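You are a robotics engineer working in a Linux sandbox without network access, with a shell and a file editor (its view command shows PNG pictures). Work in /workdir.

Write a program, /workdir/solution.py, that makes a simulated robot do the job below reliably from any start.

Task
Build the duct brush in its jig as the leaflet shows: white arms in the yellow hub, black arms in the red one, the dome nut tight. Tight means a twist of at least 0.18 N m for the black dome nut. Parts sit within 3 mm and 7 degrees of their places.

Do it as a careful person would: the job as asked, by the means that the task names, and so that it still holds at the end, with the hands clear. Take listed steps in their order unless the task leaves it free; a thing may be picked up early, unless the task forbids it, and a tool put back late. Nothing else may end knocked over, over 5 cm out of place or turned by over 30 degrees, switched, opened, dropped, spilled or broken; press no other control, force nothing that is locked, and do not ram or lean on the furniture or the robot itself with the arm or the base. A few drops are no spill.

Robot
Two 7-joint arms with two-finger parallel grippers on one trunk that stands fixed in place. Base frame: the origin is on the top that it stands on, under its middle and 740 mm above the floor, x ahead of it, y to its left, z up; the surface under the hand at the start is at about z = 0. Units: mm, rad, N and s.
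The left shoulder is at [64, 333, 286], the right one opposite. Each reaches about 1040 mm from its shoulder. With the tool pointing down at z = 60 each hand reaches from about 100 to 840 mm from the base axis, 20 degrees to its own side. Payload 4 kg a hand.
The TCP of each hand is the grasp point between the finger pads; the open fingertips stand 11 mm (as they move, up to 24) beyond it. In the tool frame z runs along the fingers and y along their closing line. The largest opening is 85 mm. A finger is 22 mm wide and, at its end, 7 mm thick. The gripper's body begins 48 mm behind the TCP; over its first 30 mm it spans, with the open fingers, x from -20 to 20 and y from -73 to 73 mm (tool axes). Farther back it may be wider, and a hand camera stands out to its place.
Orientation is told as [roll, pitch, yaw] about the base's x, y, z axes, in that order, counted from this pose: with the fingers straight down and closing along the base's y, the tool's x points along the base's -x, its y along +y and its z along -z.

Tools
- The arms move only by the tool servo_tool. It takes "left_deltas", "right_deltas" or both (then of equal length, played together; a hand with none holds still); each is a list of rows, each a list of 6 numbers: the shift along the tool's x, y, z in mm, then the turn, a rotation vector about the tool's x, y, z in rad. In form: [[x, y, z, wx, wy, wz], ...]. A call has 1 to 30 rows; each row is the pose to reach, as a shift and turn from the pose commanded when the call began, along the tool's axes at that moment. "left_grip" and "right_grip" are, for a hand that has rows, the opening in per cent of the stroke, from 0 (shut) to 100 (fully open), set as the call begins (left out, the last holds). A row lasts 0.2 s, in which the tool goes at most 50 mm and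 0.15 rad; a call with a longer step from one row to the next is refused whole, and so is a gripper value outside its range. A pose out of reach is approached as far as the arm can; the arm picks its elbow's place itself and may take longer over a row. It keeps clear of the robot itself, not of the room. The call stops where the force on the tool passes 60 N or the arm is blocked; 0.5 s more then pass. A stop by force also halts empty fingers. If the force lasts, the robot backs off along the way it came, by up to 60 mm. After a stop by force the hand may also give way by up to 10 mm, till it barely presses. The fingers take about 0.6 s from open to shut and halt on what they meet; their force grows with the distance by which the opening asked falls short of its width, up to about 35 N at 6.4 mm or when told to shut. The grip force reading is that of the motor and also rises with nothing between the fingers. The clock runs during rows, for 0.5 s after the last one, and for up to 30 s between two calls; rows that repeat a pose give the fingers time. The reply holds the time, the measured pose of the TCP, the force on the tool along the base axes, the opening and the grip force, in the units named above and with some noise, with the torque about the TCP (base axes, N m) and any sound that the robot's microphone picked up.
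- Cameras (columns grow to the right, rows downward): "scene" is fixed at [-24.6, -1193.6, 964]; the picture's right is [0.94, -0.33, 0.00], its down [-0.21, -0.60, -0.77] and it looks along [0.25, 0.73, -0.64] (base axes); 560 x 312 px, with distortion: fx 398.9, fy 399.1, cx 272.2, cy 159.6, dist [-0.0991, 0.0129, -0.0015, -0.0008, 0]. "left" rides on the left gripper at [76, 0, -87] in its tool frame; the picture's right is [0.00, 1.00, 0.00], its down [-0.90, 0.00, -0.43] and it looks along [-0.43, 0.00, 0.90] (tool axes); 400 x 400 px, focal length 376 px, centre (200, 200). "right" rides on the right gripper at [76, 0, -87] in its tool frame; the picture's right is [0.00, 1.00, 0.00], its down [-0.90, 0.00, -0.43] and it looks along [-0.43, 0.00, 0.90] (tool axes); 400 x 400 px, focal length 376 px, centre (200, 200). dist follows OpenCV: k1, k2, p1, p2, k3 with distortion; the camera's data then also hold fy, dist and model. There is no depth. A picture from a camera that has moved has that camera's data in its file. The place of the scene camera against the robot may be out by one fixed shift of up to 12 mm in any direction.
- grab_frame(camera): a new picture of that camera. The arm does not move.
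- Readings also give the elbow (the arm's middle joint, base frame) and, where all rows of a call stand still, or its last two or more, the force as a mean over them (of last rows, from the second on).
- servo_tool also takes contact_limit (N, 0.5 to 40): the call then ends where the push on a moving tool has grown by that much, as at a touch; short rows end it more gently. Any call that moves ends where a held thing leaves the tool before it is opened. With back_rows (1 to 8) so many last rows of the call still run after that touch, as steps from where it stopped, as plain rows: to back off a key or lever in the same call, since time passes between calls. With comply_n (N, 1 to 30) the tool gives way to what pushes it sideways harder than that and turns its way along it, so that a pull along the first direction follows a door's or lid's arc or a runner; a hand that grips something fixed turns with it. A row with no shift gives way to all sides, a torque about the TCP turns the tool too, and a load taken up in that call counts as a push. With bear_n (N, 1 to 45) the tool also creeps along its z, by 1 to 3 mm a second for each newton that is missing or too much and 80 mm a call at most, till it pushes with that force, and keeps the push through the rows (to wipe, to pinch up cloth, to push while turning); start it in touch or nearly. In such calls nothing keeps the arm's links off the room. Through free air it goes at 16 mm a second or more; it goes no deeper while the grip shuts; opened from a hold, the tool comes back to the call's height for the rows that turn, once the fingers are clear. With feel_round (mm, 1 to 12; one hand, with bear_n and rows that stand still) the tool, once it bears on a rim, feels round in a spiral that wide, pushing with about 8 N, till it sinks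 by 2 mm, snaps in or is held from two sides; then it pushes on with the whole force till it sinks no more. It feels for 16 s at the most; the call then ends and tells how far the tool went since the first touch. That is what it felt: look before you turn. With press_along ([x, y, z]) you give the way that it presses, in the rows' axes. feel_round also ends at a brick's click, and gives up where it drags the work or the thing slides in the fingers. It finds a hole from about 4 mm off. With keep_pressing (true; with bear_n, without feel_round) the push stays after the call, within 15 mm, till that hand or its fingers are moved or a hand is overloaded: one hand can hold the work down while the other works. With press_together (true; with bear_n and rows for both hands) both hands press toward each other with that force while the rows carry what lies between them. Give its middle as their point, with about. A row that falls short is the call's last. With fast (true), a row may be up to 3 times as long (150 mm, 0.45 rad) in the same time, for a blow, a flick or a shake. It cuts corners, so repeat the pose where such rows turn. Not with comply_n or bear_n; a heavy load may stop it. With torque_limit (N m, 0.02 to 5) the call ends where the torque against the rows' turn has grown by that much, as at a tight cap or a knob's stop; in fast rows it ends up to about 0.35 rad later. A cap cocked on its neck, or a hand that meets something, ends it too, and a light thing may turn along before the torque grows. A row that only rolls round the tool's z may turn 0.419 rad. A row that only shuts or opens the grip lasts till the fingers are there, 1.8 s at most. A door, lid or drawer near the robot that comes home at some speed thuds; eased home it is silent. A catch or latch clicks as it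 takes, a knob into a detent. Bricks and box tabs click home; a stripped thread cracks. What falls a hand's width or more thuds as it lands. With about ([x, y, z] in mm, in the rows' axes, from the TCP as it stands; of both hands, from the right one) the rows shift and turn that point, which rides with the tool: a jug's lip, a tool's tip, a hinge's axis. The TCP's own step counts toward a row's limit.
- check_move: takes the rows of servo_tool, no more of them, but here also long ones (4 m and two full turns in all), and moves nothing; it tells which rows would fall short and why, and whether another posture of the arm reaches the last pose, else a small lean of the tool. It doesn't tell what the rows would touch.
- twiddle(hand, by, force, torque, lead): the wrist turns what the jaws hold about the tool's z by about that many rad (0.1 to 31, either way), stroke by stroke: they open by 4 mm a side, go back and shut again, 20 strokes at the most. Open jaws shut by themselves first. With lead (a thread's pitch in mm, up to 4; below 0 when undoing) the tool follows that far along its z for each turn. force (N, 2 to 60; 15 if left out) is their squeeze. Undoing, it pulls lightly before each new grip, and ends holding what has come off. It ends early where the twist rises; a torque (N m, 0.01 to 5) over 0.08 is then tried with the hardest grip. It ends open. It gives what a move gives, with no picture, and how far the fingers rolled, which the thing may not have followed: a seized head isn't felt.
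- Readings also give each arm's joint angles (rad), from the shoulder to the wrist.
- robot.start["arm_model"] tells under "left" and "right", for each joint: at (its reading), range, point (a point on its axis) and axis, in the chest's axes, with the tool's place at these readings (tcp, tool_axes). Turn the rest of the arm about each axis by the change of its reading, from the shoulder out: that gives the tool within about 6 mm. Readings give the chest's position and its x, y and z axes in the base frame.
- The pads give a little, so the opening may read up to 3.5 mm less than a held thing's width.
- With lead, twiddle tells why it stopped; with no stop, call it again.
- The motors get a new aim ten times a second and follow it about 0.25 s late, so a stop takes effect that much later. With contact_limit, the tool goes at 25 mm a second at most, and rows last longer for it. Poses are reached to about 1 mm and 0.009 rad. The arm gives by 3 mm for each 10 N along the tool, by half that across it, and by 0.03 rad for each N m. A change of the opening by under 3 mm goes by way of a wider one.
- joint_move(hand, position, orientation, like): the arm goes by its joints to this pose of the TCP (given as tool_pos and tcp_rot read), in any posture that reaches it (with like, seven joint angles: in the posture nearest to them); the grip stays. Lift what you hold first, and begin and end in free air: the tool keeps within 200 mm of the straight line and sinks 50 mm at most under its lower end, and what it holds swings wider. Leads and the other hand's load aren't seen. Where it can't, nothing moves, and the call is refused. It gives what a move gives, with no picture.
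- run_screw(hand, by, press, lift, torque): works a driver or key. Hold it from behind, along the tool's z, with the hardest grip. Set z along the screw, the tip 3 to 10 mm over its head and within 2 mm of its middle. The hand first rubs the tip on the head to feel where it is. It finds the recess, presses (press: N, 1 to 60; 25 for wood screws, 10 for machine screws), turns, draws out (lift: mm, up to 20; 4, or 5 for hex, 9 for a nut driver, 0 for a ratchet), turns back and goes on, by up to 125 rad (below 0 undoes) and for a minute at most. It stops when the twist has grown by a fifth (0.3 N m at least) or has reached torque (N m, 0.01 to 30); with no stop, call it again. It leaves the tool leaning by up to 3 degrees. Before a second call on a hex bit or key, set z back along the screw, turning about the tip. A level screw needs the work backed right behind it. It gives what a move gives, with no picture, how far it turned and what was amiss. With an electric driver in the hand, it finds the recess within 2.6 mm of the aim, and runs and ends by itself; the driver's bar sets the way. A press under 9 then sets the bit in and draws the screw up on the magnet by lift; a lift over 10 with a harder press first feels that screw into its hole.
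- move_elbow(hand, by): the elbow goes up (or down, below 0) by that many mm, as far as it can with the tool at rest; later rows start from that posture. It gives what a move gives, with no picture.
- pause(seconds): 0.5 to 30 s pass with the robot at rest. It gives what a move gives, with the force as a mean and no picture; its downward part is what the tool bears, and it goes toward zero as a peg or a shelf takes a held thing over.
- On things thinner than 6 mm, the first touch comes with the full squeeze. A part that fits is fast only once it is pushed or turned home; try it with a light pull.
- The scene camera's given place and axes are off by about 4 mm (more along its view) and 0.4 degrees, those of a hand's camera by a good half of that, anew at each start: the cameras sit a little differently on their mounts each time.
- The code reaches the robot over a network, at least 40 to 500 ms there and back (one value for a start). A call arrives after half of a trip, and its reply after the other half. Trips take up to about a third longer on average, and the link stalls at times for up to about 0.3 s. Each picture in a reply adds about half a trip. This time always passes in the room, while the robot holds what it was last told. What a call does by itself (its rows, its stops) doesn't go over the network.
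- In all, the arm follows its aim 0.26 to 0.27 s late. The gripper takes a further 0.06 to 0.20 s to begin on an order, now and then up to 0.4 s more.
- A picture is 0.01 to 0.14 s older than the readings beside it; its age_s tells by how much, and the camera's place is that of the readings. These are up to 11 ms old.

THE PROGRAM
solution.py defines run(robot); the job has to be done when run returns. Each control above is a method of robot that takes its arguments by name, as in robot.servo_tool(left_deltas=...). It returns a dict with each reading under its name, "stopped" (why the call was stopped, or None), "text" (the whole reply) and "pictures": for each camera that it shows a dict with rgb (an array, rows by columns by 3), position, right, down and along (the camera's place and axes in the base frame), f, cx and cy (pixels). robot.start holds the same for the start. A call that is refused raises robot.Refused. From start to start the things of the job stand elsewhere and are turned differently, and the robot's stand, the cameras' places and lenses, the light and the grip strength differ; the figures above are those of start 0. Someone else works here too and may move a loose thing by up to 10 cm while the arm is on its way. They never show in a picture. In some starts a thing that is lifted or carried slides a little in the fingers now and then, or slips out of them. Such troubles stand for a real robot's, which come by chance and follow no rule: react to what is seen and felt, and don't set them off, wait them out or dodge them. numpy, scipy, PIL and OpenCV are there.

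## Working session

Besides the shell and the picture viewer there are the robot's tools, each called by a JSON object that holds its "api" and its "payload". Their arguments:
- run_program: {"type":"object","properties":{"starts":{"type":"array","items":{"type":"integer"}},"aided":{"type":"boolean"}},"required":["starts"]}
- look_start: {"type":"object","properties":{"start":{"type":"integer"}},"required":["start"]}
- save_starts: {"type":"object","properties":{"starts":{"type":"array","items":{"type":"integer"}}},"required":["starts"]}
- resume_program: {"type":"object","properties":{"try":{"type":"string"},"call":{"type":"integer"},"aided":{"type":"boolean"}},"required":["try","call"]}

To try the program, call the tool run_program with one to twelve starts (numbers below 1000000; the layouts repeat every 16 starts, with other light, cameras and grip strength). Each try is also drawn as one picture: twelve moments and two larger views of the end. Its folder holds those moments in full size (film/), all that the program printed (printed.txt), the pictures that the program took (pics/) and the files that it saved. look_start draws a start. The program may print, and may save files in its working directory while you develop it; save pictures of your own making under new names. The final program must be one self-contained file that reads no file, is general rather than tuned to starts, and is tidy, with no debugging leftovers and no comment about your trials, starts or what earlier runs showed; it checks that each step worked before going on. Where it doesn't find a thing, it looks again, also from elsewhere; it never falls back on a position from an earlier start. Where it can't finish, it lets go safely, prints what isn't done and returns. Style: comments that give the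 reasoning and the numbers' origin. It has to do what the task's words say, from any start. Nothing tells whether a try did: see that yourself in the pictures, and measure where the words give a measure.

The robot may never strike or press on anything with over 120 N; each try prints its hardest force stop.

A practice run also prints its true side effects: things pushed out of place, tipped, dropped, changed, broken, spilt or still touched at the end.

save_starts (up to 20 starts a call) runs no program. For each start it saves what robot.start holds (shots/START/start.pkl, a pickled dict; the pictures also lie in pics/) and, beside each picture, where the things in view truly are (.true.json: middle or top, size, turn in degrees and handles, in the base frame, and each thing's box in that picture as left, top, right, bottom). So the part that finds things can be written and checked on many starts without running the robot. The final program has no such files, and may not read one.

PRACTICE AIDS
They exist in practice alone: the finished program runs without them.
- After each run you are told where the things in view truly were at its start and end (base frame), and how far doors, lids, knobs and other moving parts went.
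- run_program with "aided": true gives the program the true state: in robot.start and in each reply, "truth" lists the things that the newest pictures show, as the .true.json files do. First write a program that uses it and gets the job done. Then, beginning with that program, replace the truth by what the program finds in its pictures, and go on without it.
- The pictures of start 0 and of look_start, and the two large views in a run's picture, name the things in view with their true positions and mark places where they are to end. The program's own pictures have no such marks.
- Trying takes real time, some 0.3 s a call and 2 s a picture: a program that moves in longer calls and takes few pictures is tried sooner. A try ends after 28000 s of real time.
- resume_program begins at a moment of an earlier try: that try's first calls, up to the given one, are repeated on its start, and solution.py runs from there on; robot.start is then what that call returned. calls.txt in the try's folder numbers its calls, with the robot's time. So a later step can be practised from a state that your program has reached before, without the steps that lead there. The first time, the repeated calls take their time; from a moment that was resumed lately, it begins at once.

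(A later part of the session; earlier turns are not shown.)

```bash
cd /workdir; cat src/p3.py src/p4.py
```

```text
# ---------------------------------------------------------------- measuring parts
# A part is measured by laying the outlines of its pieces on the edges in the pictures. An outline is
# (corners, map, sharp, covers): the map is higher inside than outside (None: any edge will do), a sharp
# outline is finished on the plain colour edge, and covers are pieces that can hide it.

# The map in which each kind of part shows.
COLOURS = dict(jig='blue', arbor='white', yellow='yellow', red='red', white='white', black='black', disc='grey', nut='black')


def hub_outlines(kind):
    return [(SOLIDS[kind][0], kind, True, []), (ring(PLATE_RADIUS, 15.7), None, True, [])] + [
        (apply(pocket, box((-8.2, 8.2), (-6.2, 6.2), [11.7])), 'dark', True, [SOLIDS[kind][1]])
        for pocket in POCKETS[kind]]


def block_face(up):
    """The face of an arm's block that looks most nearly this way; its edges are bevelled by 0.8 mm."""
    spans, axis = [(-7.7, 7.7), (-5.6, 5.6), (0.4, 23.6)], np.abs(up).argmax()
    spans[axis] = [((-7.4, 7.4), (-5.4, 5.4), (0.7, 23.3))[axis][int(up[axis] > 0)]]
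    return box(*spans)


def arm_outlines(kind, up):
    # Black bristles thin out against the table, and look 1.5 mm shorter than they are.
    fuzz = BRISTLES if kind == 'white' else apply(WIRE, ring(10, 23, 80, n=16))
    return [(block_face(up), 'white', True, [BRISTLES]), (fuzz, kind + ' fuzz', False, [BLOCK])]


def outlines(part):
    kind, solids = part.kind, SOLIDS[part.kind]
    if kind == 'jig':
        return [(solids[0], 'blue', False, []), (ring(65, 15, n=64), None, True, []),
                (ring(20, 42), None, True, []), (hexagon(42, across=12.1), 'dark', True, [])]
    if kind in PLATES and part.upside_down:     # the underside is plain but for the bore
        return [(solids[0], COLOURS[kind], True, []), (ring(PLATE_RADIUS, 0.1), None, True, []),
                (ring(7.5 if kind == 'disc' else 6.4, 0.1), None, True, [])]
    if kind in HUBS:
        return hub_outlines(kind)
    if kind in ARMS:
        return arm_outlines(kind, part.pose[2, :3])
    if kind == 'disc':
        return [(solids[0], 'grey', True, []), (ring(12.8, 16.8), None, True, []), (ring(7.5, 16.5), None, True, [])]
    if kind == 'nut':       # its silhouette is much the same however it lies; the seam below the dome tells
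        return [(DOME, 'black', True, []), (ring(15.4, 14.2), 'seam', False, [])]
    stub, flange, shaft, neck = solids
    if part.upright:        # the upright shaft mirrors the table; only flange and thread stand out
        return [(ring(15.8, 26.6), 'white', True, [shaft, neck]), (ring(3.9, 102, 114.5, n=12), 'white', True, [])]
    return [(stub, 'white', True, [flange]), (flange, 'white', True, [stub, shaft]),
            (shaft, 'white', True, [flange, neck]), (neck, 'white', True, [shaft])]


def hull(view, points):
    """The corners on a piece's outline in a picture, their pixels, and the outward normals of its sides."""
    pixels = view.project(points)
    order = cv2.convexHull(np.float32(pixels), returnPoints=False)[:, 0]
    sides = np.roll(pixels[order], -1, 0) - pixels[order]
    return order, pixels[order], sides[:, ::-1] * [1, -1] / (norm(sides)[:, None] + 1e-9)


def trace(view, pose, outline, covers=()):
    """Points every few pixels along what shows of an outline: in the part's frame, as pixels, and their normals."""
    corners = outline[0]
    order, pixels, normals = hull(view, apply(pose, corners))
    lengths = norm(np.roll(pixels, -1, 0) - pixels)
    ends = np.cumsum(lengths)
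    marks = np.arange(1.5, ends[-1], max(3., ends[-1] / 90))
    side = np.searchsorted(ends, marks)
    back = ((ends[side] - marks) / lengths[side])[:, None]
    points = corners[order[side]] * back + corners[np.roll(order, -1)[side]] * (1 - back)
    pixels, normals = view.project(apply(pose, points)), normals[side]
    keep = view.shows(pixels) & view.shows(pixels + 2 * normals)
    if outline[1] == 'seam':        # it runs round the part, and shows on the near side
        sight = apply(inv(pose), view.pose[:3, 3]) - points
        keep &= (sight * points)[:, :2].sum(1) > 0.25 * norm(sight) * norm(points[:, :2])
    for cover in [apply(pose, piece) for piece in outline[3]] + list(covers):
        _, rim, outward = hull(view, cover)
        keep &= ((pixels[:, None] - rim) * outward).sum(-1).max(1) > 2
    return points[keep], pixels[keep], normals[keep]


def edge_profile(view, name, pixels, normals, offsets):
    """How strong an edge (about 0 to 1) lies at each offset along each normal."""
    along = normals[:, None, ::-1] * [1, -1]
    spots = pixels[:, None] + offsets[:, None] * normals[:, None]
    image = view.rgb if name is None else view.maps[name]
    span = 2.5 if name and 'fuzz' in name else {None: 0.8, 'seam': 0.3}.get(name, 1.3)
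    inner, outer = (sum(view.sample(image, spots + s * span * normals[:, None] + k * along) for k in (-1, 0, 1)) / 3
                    for s in (-1, 1))
    return norm(inner - outer) * 2.5 if name is None else (inner + outer) / 2 if name == 'seam' else (inner - outer) * 1.6


def match_edges(view, pose, lines, radius, covers):
    """Outline points with the edge found near each: points, edge pixels, normals, weights, outline numbers."""
    found = []
    for number, outline in enumerate(lines):
        _, name, sharp, _ = outline
        if name is None and radius > 4:
            continue
        points, pixels, normals = trace(view, pose, outline, covers)
        if not len(points):
            continue
        offsets = np.arange(-radius - 1, radius + 1.01, 0.5 if radius > 3 else 0.25)
        strength = edge_profile(view, None if sharp and radius <= 2 else name, pixels, normals, offsets)
        middle = strength[:, 1:-1]
        peaks = (middle >= strength[:, :-2]) & (middle >= strength[:, 2:])
        pull = np.minimum(middle, 1 + middle / 20) * peaks * np.exp(-0.7 * (offsets[1:-1] / radius) ** 2)
        best = pull.argmax(1)
        rows = np.arange(len(best))
        weights = ramp(middle[rows, best] * peaks[rows, best], 0.08, 0.4) * (0.5 if 'fuzz' in str(name) else 1.)
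        found.append((points, pixels + offsets[best + 1, None] * normals, normals, weights, np.full(len(best), number)))
    return [np.concatenate(column) for column in zip(*found)]


# How far a pose may stray from its guess: x, y, z in mm, then turns about them, in the part's frame.
LOOSE = np.array([20, 20, 20, 0.3, 0.3, 0.3])
LEVEL = np.array([20, 20, 20, 1e-4, 1e-4, 0.3])
ON_TABLE = np.array([20, 20, 0.5, 1e-4, 1e-4, 0.3])
NO_SPIN = np.array([1, 1, 1, 1, 1, 1e-3])       # a factor for round outlines, which cannot tell a turn
FOUND = 0.42        # the least support of a part that is really there
SURE = 0.65         # with more, it also lies the way it was measured


def fit(part, views, play=LOOSE, radii=(10, 6, 3, 2, 1.5), covers=(), lines=None, pivot=None, mount=None):
    """The part moved onto its edges in the views; its support is the share of outline that found them.

    The play counts from the pivot, a pose in the part's frame (else from the middle of the outlines).
    Given a mount (a list with one pose), the camera's error on its mount is fitted as well.
    """
    lines = lines or outlines(part)
    pivot = shift(*np.vstack([line[0] for line in lines]).mean(0)) if pivot is None else pivot
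    spread = np.r_[play, [3, 3, 3, 0.01, 0.01, 0.01] if mount else []]      # the mount's, as the task gives it
    x = np.zeros(len(spread))
    if mount:
        x[6:] = np.r_[mount[0][:3, 3], rotvec(mount[0])] / spread[6:]

    def unpack(x):
        step = x * spread
        pose = part.pose @ pivot @ shift(*step[:3]) @ turn(*step[3:6]) @ inv(pivot)
        return pose, shift(*step[6:9]) @ turn(*step[9:]) if mount else None

    def errors(x):
        pose, error = unpack(x)
        return np.concatenate([((view.project(apply(pose, m[0]), view.told @ error if mount else None) - m[1])
                                * m[2]).sum(1) for view, m in matches])

    result = Part(part.kind, part.pose)
    for radius in radii:
        matches = [(view, m) for view in views if (m := match_edges(view, result.pose, lines, radius, covers))]
        if not matches:
            return result
        weights = np.concatenate([m[3] for _, m in matches])
        for _ in range(4):      # Gauss-Newton; edges far from their outline count less and less
            off = errors(x)
            slopes = np.stack([(errors(x + 1e-3 * unit) - off) / 1e-3 for unit in np.eye(len(x))], 1)
            w = 0.3 * weights / (1 + (off / (0.4 * radius)) ** 2)       # neighbouring points err alike
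            x = x - np.linalg.solve(slopes.T @ (w[:, None] * slopes) + np.eye(len(x)), slopes.T @ (w * off) + x)
        result.pose, error = unpack(x)
        if mount:
            mount[0] = error
            for view in views:
                view.place(error)
    numbers = np.concatenate([m[4] for _, m in matches])
    soft = np.array(['fuzz' in str(line[1]) for line in lines])[numbers]
    good = np.minimum(weights * (1 + soft), 1) * (np.abs(errors(x)) < np.where(soft, 2.5, 1.))
    # Each outline counts alike, unless only a scrap of it shows.
    counts = np.bincount(numbers)
    result.support = np.average(good, weights=np.minimum(1, 15 / counts[numbers]))
    return result


def upright_pivot(part):
    """The pose in a part's frame that lies in its middle, with the base's axes."""
    return inv(part.pose) @ shift(*part.middle)


def best_spin(part, views, lines, covers=()):
    """The part turned about its axis so that these outlines, which repeat every 60 degrees, lie on edges."""
    angles = np.radians(np.arange(-30, 30, 2.))
    scores = np.zeros(len(angles))
    for i, angle in enumerate(angles):
        for view in views:
            for outline in lines:
                _, pixels, normals = trace(view, part.pose @ turn(z=angle), outline, covers)
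                if len(pixels):
                    scores[i] += edge_profile(view, outline[1], pixels, normals, np.zeros(1)).clip(0, 1).sum()
    return Part(part.kind, part.pose @ turn(z=angles[ndimage.gaussian_filter1d(scores, 1, mode='wrap').argmax()]))


def arbor_spin(part, views):
    """The upright arbor turned so that the six edges of its shaft and taper lie on the faint lines between its faces."""
    angles = np.radians(np.arange(0, 360, 2.))
    heights = np.arange(29., 87., 1.)
    radii = np.interp(heights, [82.5, 88], [6.85, 4.3])
    scores = np.zeros(len(angles))
    for view in views:
        eye = apply(inv(part.pose), view.pose[:3, 3])
        facing = np.cos(angles - np.arctan2(eye[1], eye[0]))
        pixels = view.project(apply(part.pose, np.stack(np.broadcast_arrays(
            np.cos(angles)[:, None] * radii, np.sin(angles)[:, None] * radii, heights), -1)))
        along = pixels[:, -8] - pixels[:, 0]
        across = (along[:, ::-1] * [1, -1] / norm(along)[:, None])[:, None] * 0.8
        step = view.sample(view.rgb, pixels + across) - view.sample(view.rgb, pixels - across)
        strength = np.sqrt(norm(ndimage.uniform_filter1d(step, 7, axis=1))).mean(1)
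        # Only edges well inside the silhouette tell the turn; the silhouette itself hardly changes.
        weight = ramp(facing, 0.45, 0.65)
        scores += weight * (strength - np.average(strength, weights=weight))
    scores = ndimage.gaussian_filter1d(scores.reshape(6, -1).sum(0), 1, mode='wrap')
    return Part('arbor', part.pose @ turn(z=angles[scores.argmax()] - PI / 6))


def levelled(part, views, doubt):
    """A part whose lean is within the doubt of its measure is taken to stand flat."""
    if lean(part.pose) > doubt:
        return part
    middle = Part(part.kind, shift()).middle
    flat = shift(*part.middle) @ turn(z=heading(part.pose)) @ shift(*-middle)
    return fit(Part(part.kind, flat), views, LEVEL, (4, 2, 1.5))


def measure_round(guess, views, covers=(), lines=None):
    """The pose of the jig or of a plate: first by its round outlines, then by its socket or pockets, if any show."""
    if guess.kind == 'disc' or guess.upside_down:
        part = fit(guess, views, LOOSE * NO_SPIN, (16, 8, 4, 3, 2, 1.5), covers)
        if part.upside_down:    # these outlines fit the rim of an upright plate too, so they count for less
            part.support *= 0.9 * (part.bulk()[:, 2].min() > -3)
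        return part
    lines, play = lines or outlines(guess), ON_TABLE if guess.kind == 'jig' else LOOSE
    keyed = 3 if guess.kind == 'jig' else 2
    part = fit(guess, views, play * NO_SPIN, (16, 8, 4, 3), covers, lines[:keyed])
    return fit(best_spin(part, views, lines[keyed:], covers), views, play, (5, 3, 2, 1.5), covers, lines)


def measure(guess, views, covers=()):
    """A loose part's pose from close views, in whichever of its ways of lying fits best."""
    kind = guess.kind
    if kind in PLATES:
        fits = [measure_round(guess, views, covers)]
        if fits[0].support < SURE:
            fits.append(measure_round(Part(kind, fits[0].pose @ turned_over(kind)), views, covers))
        return max(fits, key=lambda part: part.support)
    if kind == 'arbor' and guess.upright:
        part = fit(guess, views, LEVEL * NO_SPIN)
        part.pose = arbor_spin(part, views).pose
        return part
    if kind == 'arbor':     # lying free, it rests on the table or on a board; its even shaft hides a shift along it
        ways = [shift(z=level + LYING_ARBOR[2, 3] - guess.pose[2, 3]) @ guess.pose @ shift(z=along)
                for level, along in product((0, BOARD), (0, -6, 6))]
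        fits = [fit(Part(kind, way), views, [20, 20, 0.5, 0.005, 0.005, 0.1], pivot=upright_pivot(guess)) for way in ways]
        return max(fits, key=lambda part: part.support)
    if kind == 'nut':
        # It may lean on an edge, or rest anywhere between its side and its crown; in doubt, it stands flat.
        nut = fit(guess, views, LEVEL * NO_SPIN, (16, 10, 6, 3, 2, 1.5), covers)
        ways = [shift(), turn(x=PI)] + [turn(z=k * PI / 4) @ turn(y=tilt) for k in range(8) for tilt in (0.5, 1.7, 2.5)]
        fits = [fit(Part(kind, shift(*guess.middle) @ way @ shift(z=-16)), views, LOOSE * NO_SPIN, covers=covers)
                for way in ways]
        best = max([nut] + [part for part in fits if part.solids()[0][:, 2].min() > -3],
                   key=lambda part: part.support + 0.1 * (part is nut))
        if best is not nut:     # it is round, so its y axis, along which the fingers close, may as well lie level
            best.pose = best.pose @ turn(z=np.arctan2(best.pose[2, 1], best.pose[2, 0]))
        return best
    # An arm stands on its block, or lies on a side or on its back, the bristles lifting its tip by 14 degrees.
    ways = [shift()] + [shift(x=x) @ turn(y=-0.24) @ shift(z=7.5) @ turn(x=roll) @ shift(z=-18)
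                        for x, roll in ((0, PI / 2), (0, -PI / 2), (6, PI))]
    # A dull block is found up to 13 mm off, and a fit reaches about 6 mm.
    fits = [fit(Part(kind, guess.pose @ start @ way), views, [20, 20, 20, 0.06, 0.3, 0.3])
< truncated lines 269-392 >
...r)) * grid.cell + grid.low, (left + right) / 2)

        # The basket shows sharply on the level of its rim, 105 mm; the cloth in it may stand higher.
        back = self.table & (x > 300)
        tall = solid_blocks(grid, (grid.mosaic(views, ('ground',), 105.)[0]['ground'] < 0.7) & back, 140)
        self.height[tall] = 108
        self.height[ndimage.binary_erosion(tall, iterations=15)] = 135
        # The white leaflet leans back by 40 degrees, up to 300 mm; its foot lies 16 mm before its white face.
        white = blur(maps['white'], 20) > 0.55 * blur(np.float32(seen & (maps['ground'] < 0.7)), 20)
        leaflet = solid_blocks(grid, (tall | (maps['ground'] < 0.7)) & back & white, 100)
        if leaflet.any():
            foot = np.percentile(x[leaflet], 2) - 16
            under = (x > foot) & (y > y[leaflet].min() - 20) & (y < y[leaflet].max() + 4)
            self.height[under] = np.minimum(25 + 1.3 * (x[under] - foot), 330)
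        # The arms' own bases and the trunk between them, with the distance that the robot keeps from them.
        for spot, radius in [(s[:2], 56) for s in self.shoulders] + [((0, 0), 75)]:
            self.height[norm(grid.xy - spot) < radius] = 340
        # The dark joint between table and wall looks much like a black arm.
        self.open = ndimage.binary_erosion(self.table, iterations=8) & (self.height < 35) & (x > 70)

    def add_board(self, corners, middle):
        """A board is 9 mm thick, with a rail along its inner edge; the left one also bears the arbor's holder."""
        side = np.sign(corners[:, 1].mean() - middle)
        inner = corners[np.argsort(side * corners[:, 1])[:2]]
        near, far = inner[np.argsort(inner[:, 0])]
        frame = shift(*far) @ turn(z=np.arctan2(*(far - near)[::-1]))
        pieces = [(np.c_[corners, np.zeros(4)], 9.5),
                  (apply(frame, box((-270, -8), (side * 17, side * 41), [0])), 16.5)]
        if side > 0:
            pieces.append((apply(frame @ shift(-56, 198), ring(18, 0)), 30))
        for piece, top in pieces:
            self.height[self.grid.footprint(piece)] = top

    def open_in(self, view):
        """The pixels whose line of sight ends on the open table and keeps 10 mm from all tall things."""
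        tops = cv2.dilate(self.height, square(self.grid, 20))
        shown = self.grid.picture(view, self.open & (tops < 35), 0)
        for z in np.arange(35, view.pose[2, 3] - 50, 35):
            shown &= ~self.grid.picture(view, tops > z, z)
        return shown

    def search(self, views, wanted, loose, built, around=None):
        """Finds the wanted parts (kind: count), all over the table or around a point, leaving aside the known ones."""
        if around is None:
            grid = Grid(self.grid.xy[self.table].min(0), self.grid.xy[self.table].max(0), 2.)
        else:
            grid = Grid(around[:2] - 190, around[:2] + 190, 1.5)
        maps, _ = grid.mosaic(views, MOSAIC_MAPS, MOSAIC_LEVEL, [piece for part in built for piece in part.solids()])
        free = self.grid.at(self.open, grid.xy)
        for part in loose:
            for piece in part.solids():
                free &= ~grid.footprint(piece, 4)
        for image in maps.values():
            image *= free
        return find(grid, maps, wanted, around, free * (self.grid.at(self.trust, grid.xy) if around is None else 1))


# ---------------------------------------------------------------- keeping clear

# Room to keep, sideways and above: for a grasp in a tight place, for an easy one, and on the way.
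TIGHT, EASY, WIDE = (2, 1), (8, 1), (15, 12)
ELBOW_RADIUS, WRIST_RADIUS = 66., 58.


def skin(piece):
    """Points all over an eight-cornered piece, 6 mm apart on small ones."""
    points = piece.reshape(2, 2, 2, 3)
    for axis in range(3):
        a, b = np.take(points, [0], axis), np.take(points, [-1], axis)
        steps = np.linspace(0, 1, min(int(norm(b - a).max() / 6) + 2, 8))
        points = np.concatenate([a + (b - a) * s for s in steps], axis)
    inner = np.zeros(points.shape[:3], bool)
    inner[1:-1, 1:-1, 1:-1] = True
    return points[~inner]


@cache
def gripper(*openings):
    """Points on the gripper, in the tool's frame, with the fingers at each of these openings."""
    return np.vstack([skin(piece) for piece in BODY_PIECES + sum((finger_pieces(w) for w in openings), [])])


class Room:
    """What a hand has to keep clear of: the walls, and one height for each spot of the table."""

    def __init__(self, bench, pieces):
        self.grid, self.walls, self.height = bench.grid, bench.walls, bench.height.copy()
        for piece in pieces:
            under = self.grid.footprint(piece)
            self.height[under] = np.maximum(self.height[under], piece[:, 2].max())
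        self.widened = {}
        self.least_slack = 0.05

    def tops(self, side):
        """The greatest height within this distance of each spot."""
        if side not in self.widened:
            size = 2 * round(side / self.grid.cell) + 1
            self.widened[side] = cv2.dilate(self.height, cv2.getStructuringElement(cv2.MORPH_ELLIPSE, (size, size)))
        return self.widened[side]

    def inside(self, points, side):
        front, right, left = self.walls
        return points[:, 0].max() < front - side and right + side < points[:, 1].min() and points[:, 1].max() < left - side

    def clear(self, points, margin):
        side, above = margin
        return self.inside(points, side) and (points[:, 2] > self.grid.at(self.tops(side), points) + above).all()

    def admits(self, hand, T, shape, margin):
        """Whether the arm can take this pose with this shape, given in the tool's frame."""
        if hand.slack(T) < self.least_slack:
            return False
        # The arm's links stay above all things but the walls.
        elbow, wrist, _ = hand.chain(hand.joints(T))
        return (self.inside(elbow[None], ELBOW_RADIUS + 14) and self.inside(wrist[None], WRIST_RADIUS + margin[0] / 2)
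                and self.clear(apply(T, shape), margin))

    def passes(self, hand, poses, shape, margin):
        for A, B in zip(poses, poses[1:]):
            far, angle = gap(A, B)
            n = int((far + 100 * angle) / 20) + 1
            if not all(self.admits(hand, between(A, B, (i + 1) / n), shape, margin) for i in range(n)):
                return False
        return True

    def route(self, hand, goal, shape, inward):
        """The lowest way to a pose, or None: straight up, so far towards the table's middle, across, and back down."""
        start = hand.aim
        self.least_slack = np.clip(hand.slack(start) - 0.05, -0.5, 0.05)      # it may have to get away from a stop
        for level in np.arange(min(start[2, 3], goal[2, 3]), 700, 25):
            above = [shift(z=max(0, level - T[2, 3])) @ T for T in (start, goal)]
            ways = [np.array([380, 0]) - T[:2, 3] for T in above]
            inner = [shift(*way * min(1, inward / (norm(way) + 1))) @ T for way, T in zip(ways, above)]
            if not all(self.admits(hand, T, shape, WIDE) for T in inner):
                continue
            across = hand.path(*inner)
            if self.passes(hand, [inner[0], *across], shape, WIDE) and all(
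                    self.passes(hand, ends, shape, (0, WIDE[1])) for ends in zip(above, inner)):
                # The arm follows late; a pose given twice keeps it from cutting that corner.
                return [above[0], inner[0], *across, above[1], above[1], goal]
        return None

    def viewpoints(self, hand, targets, distances, slants):
        """The poses from which the camera has all these points in free sight, aimed at their middle."""
        poses = []
        for distance, slant, k in product(distances, slants, range(12)):
            T = aiming(np.mean(targets, 0), distance, k * PI / 6, slant)
            sight = np.concatenate([np.linspace(target, apply(T, CAMERA), 30)[4:] for target in targets])
            if T[0, 3] > 100 and hand.slack(T) > 0.15 and self.admits(hand, T, gripper(85), WIDE) and self.clear(sight, TIGHT):
                poses.append(T)
        return poses


UPRIGHT_SLANT = np.arcsin(-GAZE[0])     # the camera's slant when the fingers point straight down


def aiming(target, distance, azimuth, slant):
    """The tool's pose for a look at a point, towards the azimuth and slanted from the vertical."""
    return shift(*target) @ turn(z=azimuth) @ turn(y=UPRIGHT_SLANT - slant) @ DOWN @ shift(*-CAMERA - distance * GAZE)


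# ---------------------------------------------------------------- grasps

class Grasp:
    """A way to hold a part. A plain one is fit to build the part in; any other only gets it out of an awkward place."""

    # The extra cost, the fingers' spare opening and the room to keep, from an easy place to a tight one.
    clearances = (0, 18, EASY), (0.7, 18, TIGHT), (1.5, 9, TIGHT)

    def __init__(self, tips, width, plain, cost):
        self.pose = tips @ DOWN @ shift(z=-fingertip(width))       # the tool in the part's frame
        self.width, self.plain, self.cost = width, plain, cost
        self.stands_up = self.pose[2, 2] < -0.6                    # whether it can put the part down the right way up

    def way_in(self, part):
        """The tool's poses, from where the fingers are still above the part to where they shut."""
        T = part.pose @ self.pose
        return [T @ shift(z=-run_up(part.kind)), T]

    def way_out(self, T):
        """The pose to which the part is first lifted."""
        return shift(z=25) @ T

    def rest(self, hold):
        """How the part is turned when put down: stood up, or else as it hangs from a hand that points down."""
        return shift() if self.stands_up else turn(z=-heading(DOWN @ hold)) @ DOWN @ hold

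    def way_down(self, T):
        """The poses that the opened hand goes through from the pose T, where the part has touched down."""
        return []


class RimGrasp(Grasp):
    """For a plate that has fallen on its boss or leans steeply; it is too wide to be gripped across.

    One finger goes under the rim, through the 12 mm gap that the boss leaves, and tips the plate up till it
    lies along that finger. At this slope the knuckles just clear the table, and the tip gets 8 mm in.
    """
    SLOPE = 0.72
    clearances = (0, 18, (6, -1)), (1, 18, (2, -1))     # the table itself is found by touch

    def __init__(self, kind, azimuth, roll):
        tips = turn(z=azimuth) @ shift(PLATE_RADIUS - 9, 0, PLATES[kind] / 2) @ turn(y=PI / 2) @ turn(z=roll)
        super().__init__(tips, PLATES[kind], False, 2.)
        self.spin, self.stands_up = turn(z=azimuth), True

    def way_in(self, part):
        # This frame lies in the middle of the plate's lower face, with z up and x towards the hand.
        frame = self.spin @ (turned_over(part.kind) if part.pose[2, 2] < 0 else shift())
        face, tool = part.pose @ frame, inv(frame) @ self.pose
        tilt = max(0, self.SLOPE - np.arcsin(face[2, 0]))
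        about_near, about_far = (shift(x) @ turn(y=-tilt) @ shift(-x) for x in (PLATE_RADIUS, -PLATE_RADIUS))
        # Opened, the lower finger stands 9 mm lower; it has to touch the rim only where the gap is that narrow.
        under = face @ about_near @ shift(z=9 * min(1, 0.3 + tilt)) @ tool
        beside = shift(*face[:3, 0] * 14) @ under
        return [beside @ shift(z=-45), beside, under, face @ about_far @ shift(x=-4) @ tool]

    def way_out(self, T):
        return T @ shift(z=-75)

    def rest(self, hold):
        return turn(y=-self.SLOPE) @ inv(self.spin)

    def way_down(self, T):
        # The far rim stands on the table; the near one is let down on its arc to 12 mm, and then left.
        back = -T[:3, 2] * [1, 1, 0] / np.cos(self.SLOPE)
        return [shift(*back * far - 44 * UP) @ T for far in (17, 35)]


def run_up(kind):
    """How far back along the fingers a grasp begins: enough to have them above the part."""
    return 70. if kind == 'arbor' else 45.


# The width to grip, the height of the fingertips, and how often the grip repeats round the part. Arbor and
# hubs are held on their flats; the fingertips stay 2 to 3 mm above the pockets, the plates and the disc.
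GRIPS = dict(jig=(41, 24, 12), arbor=(12, 60, 6), yellow=(24, 18.5, 6), red=(24, 18.5, 6),
             white=(12, 14.5, 2), black=(12, 14.5, 2), disc=(26, 7, 12), nut=(31.4, 4, 12))


@cache
def grasps(kind):
    width, tips, count = GRIPS[kind]
    spins = [turn(z=2 * PI * k / count + (PI / 6 if count == 6 else 0)) for k in range(count)]
    found = [Grasp(shift(z=tips) @ spin, width, True, 0.) for spin in spins]
    if kind == 'arbor':     # a slanted hand holds it lower down, near its centre of mass
        found += [Grasp(shift(z=46) @ spin @ turn(y=pitch) @ shift(z=-4), width, True, 1.5 + abs(pitch))
                  for spin, pitch in product(spins, (-0.8, -0.55, -0.3, 0.3, 0.55, 0.8))]
        return found + [Grasp(shift(z=42) @ spin @ turn(y=pitch) @ shift(z=-7), width, False, 1.)
                        for spin, pitch in product(spins, (-PI / 2, PI / 2))]
    # A finger is 22 mm wide: slanted, its corner reaches lower than its middle.
    found += [Grasp(shift(z=tips + 11 * np.sin(abs(pitch))) @ spin @ turn(y=pitch), width, False, abs(pitch))
              for spin, pitch in product(spins, (-0.8, -0.55, -0.3, 0.3, 0.55, 0.8))]
    if kind in ARMS:        # by the bristles, from any side; best by their middle, and square to the wire
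        for (x, pitch), k, spin, past in product([*product((36, 60, 76), (-0.5, 0, 0.5)), (70, 0.85), (76, 1.4)],
                                                 range(24), spins, (7, 3)):
            tips = shift(x, 0, 18) @ turn(x=k * PI / 12) @ turn(y=pitch) @ spin @ shift(z=-past)
            found.append(Grasp(tips, 24., False, 1.7 + abs(pitch) - past / 10 + abs(x - 60) / 30))
        found += [Grasp(shift(z=12) @ turn(y=pitch) @ spin @ shift(z=-2), width, False, 2.5)      # by the block's back or foot
                  for pitch, spin in product((-1.2, -1.7, -2.2, -2.7, PI), spins)]
    if kind in PLATES:
        found += [RimGrasp(kind, k * PI / 12, roll) for k, roll in product(range(24), (PI / 2, -PI / 2))]
    if kind == 'nut':       # by its skirt, from the side or from below
        pitches = [side * (PI / 2 + k * 0.3) for side, k in product((1, -1), range(-2, 5))] + [PI]
        found += [Grasp(shift(z=9) @ spin @ turn(y=pitch) @ shift(z=-9 if pitch == PI else -7), width, False, 1.)
                  for spin, pitch in product(spins, pitches)]
    return found


def side_by_side(first, second):
    """Whether a second hand can reach in and take this grasp while the first one holds."""
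    holder = cKDTree(apply(first.pose, gripper(first.width, first.width + 16)))
    taker = gripper(second.width, second.width + 18)
    return all(holder.query(apply(second.pose @ shift(z=-back), taker))[0].min() > 4 for back in (0, 15, 30))
```

```bash
cd /workdir; cat src/p5.py
```

```text
# ---------------------------------------------------------------- moving about

# Joint angles that keep an idle arm high above the table and out of the other one's way.
PARKED = np.array([0.1, 0.05, 0, 0.8, 0, 1.8, 0])
OPEN = 85.


class Workplace:
    """The two hands, what is known of the table, and moves that keep clear of it all."""

    def __init__(self, robot):
        self.link = Link(robot)
        self.hands = [Hand(self.link, name) for name in ('left', 'right')]
        self.bench = Bench([hand.shoulder for hand in self.hands])
        self.loose, self.built = [], []

    def other(self, hand):
        return self.hands[hand is self.hands[0]]

    def room(self, without=(), extra=()):
        return Room(self.bench, [piece for part in self.loose + self.built if part not in without
                                 for piece in part.solids()] + list(extra))

    def steer(self, hand, goal, opening=None, then=()):
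        """Takes a hand to a pose from which it can go on through the poses then; returns False if there is no way."""
        other = self.other(hand)
        extra = [] if other.parked else BODY_PIECES + finger_pieces(other.width)
        if other.part:
            extra = extra + Part(other.part.kind, other.hold).solids()
        room = self.room(extra=[apply(other.pose, piece) for piece in extra])
        shape = gripper(round(hand.width), round(opening or hand.width))
        if hand.part:
            shape = np.vstack([shape, Part(hand.part.kind, hand.hold).bulk()])
        for inward in (0, 60, 150):
            route = room.route(hand, goal, shape, inward)
            # Within 300 mm of the line between the shoulders the arm may meet the trunk or the other arm.
            if route and (min(T[0, 3] for T in route) > 300 or hand.can_follow(route + list(then))):
                hand.parked = False
                hand.trail.append([hand.aim, *route])
                if opening and opening > hand.width + 3 and gap(hand.aim, route[0])[0] > 1:
                    hand.go(route[0])       # the fingers open only once they are clear
                self.drive(hand, route, then, opening if opening and abs(opening - hand.width) > 3 else None)
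                return True
        return False

    def drive(self, hand, route, then=(), opening=None):
        """Follows a route. The elbow wanders sideways as the tool moves; it is set back before it comes near a wall."""
        room, least, most = Room(self.bench, []), 1, len(route) - 2      # only between these is the hand in free air
        while route:
            elbows = hand.elbows([*route, *then])
            far, safe = ([*(room.inside(elbow[None], ELBOW_RADIUS + spare) for elbow in elbows), False].index(False)
                         for spare in (50, 9))
            # A long forecast can be far out, so it is renewed in good time, and before a long way down.
            if len(route) > 1 and gap(*route[-2:])[0] > 120:
                far = min(far, most - 1)
            if 4 < far < most:
                hand.go(*route[:far], grip=opening)
                route, least, most = route[far:], 0, most - far
                continue
            count = len(route) if safe == len(elbows) else np.clip(safe - 1, least, most)
            hand.go(*route[:count], grip=opening)
            route, least, most = route[count:], 2, len(route) - count
            if route:       # with the upper arm upright, a joint move on the spot changes nothing
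                hand.swing(route[0] if len(route) > 1 else hand.aim)

    def park(self, hand):
        """Takes a hand out of the way: by a new route, else back the way it came, else straight up and by the joints."""
        if hand.parked:
            return
        home = hand.chain(PARKED)[2]
        with suppress(Trouble):
            while not self.steer(hand, home) and hand.trail:
                self.drive(hand, hand.trail.pop()[::-1])
        if gap(hand.aim, home)[0] > 15 or hand.askew:
            hand.move(shift(z=max(0, 340 - hand.aim[2, 3])) @ hand.aim, step=15, contact_limit=10)
            if hand.pose[2, 3] < 210:       # a joint move may sink by 50 mm
                raise Trouble(f'the {hand.name} hand has no clear way up')
            hand.swing(shift(x=30) @ home)
        hand.parked, hand.trail = True, []

    def gets_to(self, hand, goal, opening=None, then=()):
        if not self.other(hand).part:
            self.park(self.other(hand))
        return self.steer(hand, goal, opening, then)

    def travel(self, hand, goal, opening=None, then=()):
        if not self.gets_to(hand, goal, opening, then):
            raise Trouble(f'the {hand.name} hand has no clear way')

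    def straighten(self, hand):
        """Sets the elbow back before its wander uses up the room that the other joints have to their stops."""
        if hand.askew:
            hand.swing(hand.aim)
        if hand.askew:
            self.park(hand)

    def get_ready(self):
        """Takes both arms from their first postures to the parked one."""
        for hand in self.hands:
            hand.move(shift(z=max(0, 340 - hand.aim[2, 3])) @ hand.aim, grip=OPEN)
        for hand in self.hands[::-1]:
            hand.swing(hand.chain(PARKED)[2])
            hand.parked = True


# ---------------------------------------------------------------- looking

# The leaflet's steps.
ORDER = ['arbor', 'yellow', *['white'] * 6, 'red', *['black'] * 6, 'disc', 'nut']
ENDS = dict(arbor=[[0, 0, 8], [0, 0, 106]], **{kind: [[0, 0, 20], [80, 0, 20]] for kind in ARMS})


def apart(T, views, angle):
    """Whether at this pose of the tool the camera looks in another direction than in all these views."""
    return all(view.pose[:3, 2] @ T[:3, :3] @ GAZE < np.cos(angle) for view in views)


class Watcher(Workplace):
    """Finds the parts and follows the work with the hand cameras."""

    def snap(self, hand):
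        return View(*hand.shot(), hand.cast, hand.mount)

    def overview(self):
        """Pictures of the whole table from 480 mm, as (hand, shot): rows of two, outward as far as the table goes."""
        shots = []
        for hand in sorted(self.hands, key=lambda hand: hand.parked):
            rows, mine = [110., 330.], []
            while rows:
                y = rows.pop(0)
                for x, slant in ((230, 0.3), (520, 0.))[::1 if len(mine) % 4 else -1]:
                    self.travel(hand, aiming((x, hand.side * y, 0), 480 / np.cos(slant), PI, slant), OPEN)
                    mine.append(hand.shot())
                if not rows:
                    if hand.mount is None:
                        hand.cast = colour_cast([shot[0] for shot in mine])
                    views = [View(*shot, hand.cast, hand.mount) for shot in mine]
                    edge = table_edges(self.bench.grid, views)[2 if hand.side > 0 else 1] * hand.side
                    if edge > y + 200:
                        rows.append(min(y + 220, edge - 130))
                        if hand.side > 0:
                            self.bench.walls[2] = max(self.bench.walls[2], edge)
            shots += [(hand, shot) for shot in mine]
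        return shots

    def first_survey(self):
        shots = self.overview()
        views = [View(*shot, hand.cast, None) for hand, shot in shots]
        self.bench.learn(views)
        self.list_parts(views)
        if not self.built:
            raise Trouble('the jig is not to be seen')
        for hand in sorted(self.hands, key=lambda hand: hand.parked):
            self.calibrate(hand)
        for view, (hand, _) in zip(views, shots):
            view.place(hand.mount)
        self.bench.learn(views)
        self.list_parts(views)

    def survey(self):
        self.list_parts([View(*shot, hand.cast, hand.mount) for hand, shot in self.overview()])
        # What does not lie on the table as parts do may lie on the work or under it, or stand on end somewhere.
        left = ORDER[len(self.built) - 1:]
        spots = [shift(x, y) for y, x in product((0, 280, -280, 560, -560), (230, 470)) if self.bench.grid.at(self.bench.open, [x, y])]
        for kind in dict.fromkeys(left):
            for spot, least in [(spot, FOUND) for spot in [self.top.pose, *spots]] + [(self.top.pose, 0)]:
                if sum(part.kind == kind for part in self.loose) < left.count(kind) and self.hunt(part := Part(kind, spot), least):
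                    self.loose.append(part)

    def list_parts(self, views):
        left = (['jig'] + ORDER)[len(self.built):]
        found = self.bench.search(views, {kind: left.count(kind) for kind in NAMES}, [], self.built)
        self.built += [part for part in found if part.kind == 'jig']
        self.loose = [part for part in found if part.kind != 'jig']

    def calibrate(self, hand):
        """Finds how the camera sits on its mount: only the right way do views of the jig's socket agree.

        They are taken from all round, near and far, and show the socket in different parts of the picture.
        """
        room, jig = self.room(), self.built[0]
        hand.mount, views = None, []
        for k, distance in enumerate((330, 170, 170, 170, 330, 170, 170, 170, 330)):
            target = shift(*jig.pose[:2, 3], 42) @ turn(z=2.7 * k) @ shift(x=0.25 * distance)
            poses = room.viewpoints(hand, [target[:3, 3]], (distance,), (0.3,))
            if poses and self.gets_to(hand, min(poses, key=lambda T: abs(hand.joints(T)[6] - 0.55 * (k - 4))), OPEN):
                views.append(self.snap(hand))
        seen = self.bench.search(views, {'jig': 1}, [], [], jig.middle)
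        if len(views) < 6 or not seen:
            raise Trouble(f'the {hand.name} camera did not get round the jig')
        seen, mount, lines = seen[0], [shift()], outlines(jig)
        seen = fit(seen, views, ON_TABLE * NO_SPIN, (26, 16, 8, 4), lines=lines[:3], mount=mount)
        seen = fit(best_spin(seen, views, lines[3:]), views, ON_TABLE, (5, 3, 2, 1.5), lines=lines[3:], mount=mount)
        if seen.support < 0.7:
            raise Trouble(f"the {hand.name} camera's views of the jig do not agree")
        hand.mount, jig.pose = mount[0], seen.pose
        self.straighten(hand)

    def look(self, hand, targets, near, distance=190, slants=(0.1, UPRIGHT_SLANT, 0.7), earlier=()):
        """Two views of these points, as close as may be to the pose near; or none.

        They are 0.55 rad or more apart from each other and from the earlier ones.
        """
        room, q, views = self.room(), hand.joints(near), []
        wider = (distance, distance + 70), (-0.2, 0.1, 0.3, 0.6, 0.85)
        for hand, choice in ((hand, ((distance,), slants)), (hand, wider), (self.other(hand), wider)):
            for T in sorted(room.viewpoints(hand, targets, *choice), key=lambda T: norm(hand.joints(T) - q)):
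                if apart(T, [*earlier, *views], 0.55) and self.gets_to(hand, T, OPEN):
                    views.append(self.snap(hand))
                    if len(views) == 2:
                        return views
        return []

    def overlook(self, hand, point):
        """A list with one view from high above, which shows 200 mm all round the point."""
        for slant in (0., 0.25, 0.5):
            poses = self.room().viewpoints(hand, [point + 100 * UP], (320,), (slant,))
            for T in sorted(poses, key=lambda T: norm(hand.joints(T) - hand.joints(hand.aim))):
                if self.gets_to(hand, T, OPEN):
                    return [self.snap(hand)]
        return []

    def locate(self, part, looker):
        """Measures a loose part from close by, following it if it was moved; looker gives the hand and its next pose."""
        last_seen = part.pose
        # After three grasps that came to nothing, it does not lie as these views suggest.
        for _ in range(4 if len(part.tried) < 3 else 0):
            hand, near = looker(part)
            targets = apply(part.pose, ENDS[part.kind]) if part.kind in ENDS else [part.middle]
            # The standing arbor's flats and the nut's dome show best from the side.
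            sideways = part.kind == 'nut' or part.kind == 'arbor' and part.upright and not part.astray
            views = self.look(hand, targets, near, **dict(slants=(0.7,)) if sideways else {})
            if not views:
                break
            wanted = ({part.kind: 1}, [other for other in self.loose if other is not part], self.built, part.middle)
            # The search is for parts on the table; one left on the work is measured where it was last seen.
            seen = ([part] if self.on_work(part) else
                    self.bench.search(views, *wanted) or self.bench.search(views + self.overlook(hand, part.middle), *wanted))
            if not seen:
                break
            centred = norm(seen[0].middle[:2] - part.middle[:2]) < 30
            measured = measure(seen[0], views) if centred else seen[0]
            if centred and measured.support < SURE:
                measured = measure(seen[0], views + self.look(hand, targets, near, earlier=views))
            # The arbor's outlines are so few and short that they find some edges even at a wrong pose.
            found = measured.support > FOUND + 0.1 * (part.kind == 'arbor')
            part.pose = (measured if found else seen[0]).pose
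            if found:
                part.astray = False
                return
            if seen[0] is part:
                break
        part.pose = last_seen
        if not self.hunt(part):
            self.loose.remove(part)
            self.bench.trust[norm(self.bench.grid.xy - last_seen[:2, 3]) < 30] *= 0.8
            raise Trouble(f'the {NAMES[part.kind]} is not where it was')

    def hunt(self, part, least=FOUND):
        """Looks from all sides for a part that may lie on or under other things. Returns whether it was found."""
        around, best = part.middle, None
        for _ in range(3):
            room, views = Room(self.bench, []), []
            for hand, slant in product(sorted(self.hands, key=lambda hand: hand.parked), (0.7, 0.4, 0.1)):
                poses = room.viewpoints(hand, [[*around[:2], 60]], (340,), (slant,))
                for T in sorted(poses, key=lambda T: hand.joints(T)[6]):
                    if apart(T, views, 0.5) and self.gets_to(hand, T, OPEN):
                        views.append(self.snap(hand))
                        self.straighten(hand)
            self.follow_blow(views)
            seen = spot_astray(part.kind, views, around, [other for other in self.loose + self.built if other is not part], self.bench)
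            if seen and seen.support >= least:
                best, least = seen, seen.support
            if seen is None or seen.support > SURE or norm(seen.middle[:2] - around[:2]) < 110:
                break
            around = seen.middle        # it lies at the views' edge
        if best:
            part.pose, part.astray = best.pose, True
        return best is not None

    @property
    def top(self):
        """The topmost plate of the work."""
        return [part for part in self.built if part.kind in ('jig', 'disc', *HUBS)][-1]

    def on_work(self, part):
        return part.pose[2, 3] > 18 and norm(part.middle[:2] - self.top.middle[:2]) < BRUSH_RADIUS

    def top_outlines(self):
        """What can hide the top plate, and its outlines, with the arms' blocks in place of the filled pockets."""
        top = self.top
        places = [inv(top.pose) @ arm.pose for arm in self.built[self.built.index(top):] if arm.kind in ARMS]
        pieces = [apply(T, piece) for T in places for piece in (BLOCK, BRISTLES)]
        lines = [(corners, name, sharp, covers + pieces) for corners, name, sharp, covers in outlines(top)
                 if all(norm(corners.mean(0)[:2] - T[:2, 3]) > 10 for T in places)]
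        lines += [(apply(T, block_face(UP)), 'white', True, [apply(T, BRISTLES)]) for T in places]
        return [piece for part in self.built if part.kind in ('arbor', 'nut') for piece in part.solids()], lines

    def follow(self, views, before=()):
        """Moves the work to where the views show its top plate; the jig is loose, and gives way to a push."""
        top, (covers, lines) = self.top, self.top_outlines()
        seen = fit(top, views, [10, 10, 1e-3, 1e-4, 1e-4, 0.05 if top.kind in HUBS else 1e-4], (12, 6, 3, 2, 1.5),
                   covers + list(before), lines)
        if seen.support < FOUND:
            return False
        self.carry_work(seen.pose)
        return True

    def follow_blow(self, views):
        """Follows the work after something may have fallen on it and turned it; the bristles show that best."""
        top, arms = self.top, [arm for arm in self.built if arm.kind in ARMS][-6:]
        if self.follow(views) and arms:
            lines = [(apply(inv(top.pose) @ arm.pose, BRISTLES), arm.kind + ' fuzz', False, []) for arm in arms]
            self.carry_work(best_spin(top, views, lines).pose)
            self.follow(views)

    def look_at_work(self, hand):
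        return self.look(hand, [apply(self.top.pose, [0, 0, 30])], hand.aim, 220, (0.15, UPRIGHT_SLANT))

    def find_work(self, hand):
        """Finds the work anew, in case it was moved."""
        top = self.top
        for _ in range(3):
            views = self.overlook(hand, top.middle)
            grid = Grid(top.middle[:2] - 200, top.middle[:2] + 200, 1.5)
            maps, _ = grid.mosaic(views, MOSAIC_MAPS, top.pose[2, 3] + 12)
            for seen in find(grid, maps, {top.kind: 1}, top.middle):
                self.carry_work(shift(*seen.pose[:2, 3] - top.pose[:2, 3]) @ top.pose)
            views = self.look_at_work(hand)
            seen = measure_round(top, views, *self.top_outlines())
            if seen.support > FOUND:
                spin = wrap(heading(seen.pose) - heading(top.pose), PI / 3)
                if top.kind == 'jig' and len(self.built) > 1:       # the arbor hides the socket, and shows the turn
                    spin = wrap(heading(measure(self.built[1], views).pose) - heading(self.built[1].pose), PI / 3)
                return self.carry_work(shift(*seen.pose[:2, 3] - top.pose[:2, 3]) @ top.pose @ turn(z=spin))
        raise Trouble('the work is not where it was')

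    def carry_work(self, pose):
        """Notes that the work has moved as a whole, its top plate to this pose."""
        old = self.top.pose
        change = shift(*pose[:2, 3]) @ turn(z=heading(pose) - heading(old)) @ shift(*-old[:2, 3])
        for part in self.built:
            part.pose = change @ part.pose

    @staticmethod
    def check_hold(hand, view):
        """Measures how the part sits in the fingers; the pads leave it free to slide and to pivot between them."""
        part = Part(hand.part.kind, view.tool @ hand.hold)
        pads = inv(hand.hold) @ shift(z=15)
        if part.kind in ARMS:
            # The block mirrors what lies around it, so any edge has to do, which is found from 2 mm off at most.
            lines = [(box((-7.8, 7.8), (-5.6, 5.6), (0.3, 23.7)), None, True, [BRISTLES])]
            fits = [fit(Part(part.kind, part.pose @ shift(x=x)), [view], [2, 0.3, 1, 0.005, 0.01, 0.005], (4, 4, 2, 1.5),
                        lines=lines, pivot=pads) for x in (0, -3.5, 3.5)]
            seen = max(fits, key=lambda seen: seen.support + 0.3 * (seen is fits[0]))
        else:
            play = [4, 0.5, 2, 0.01, 0.04 if part.kind == 'arbor' else 0.1, 0.04 if part.kind in HUBS else 0.006]
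            seen = fit(part, [view], play, (14, 8, 4, 2, 1.5), pivot=pads)
        if seen.support < (0.3 if part.kind in ARMS else FOUND):
            raise Trouble(f'the {NAMES[part.kind]} does not sit in the fingers as it should')
        hand.hold = inv(view.tool) @ seen.pose
```

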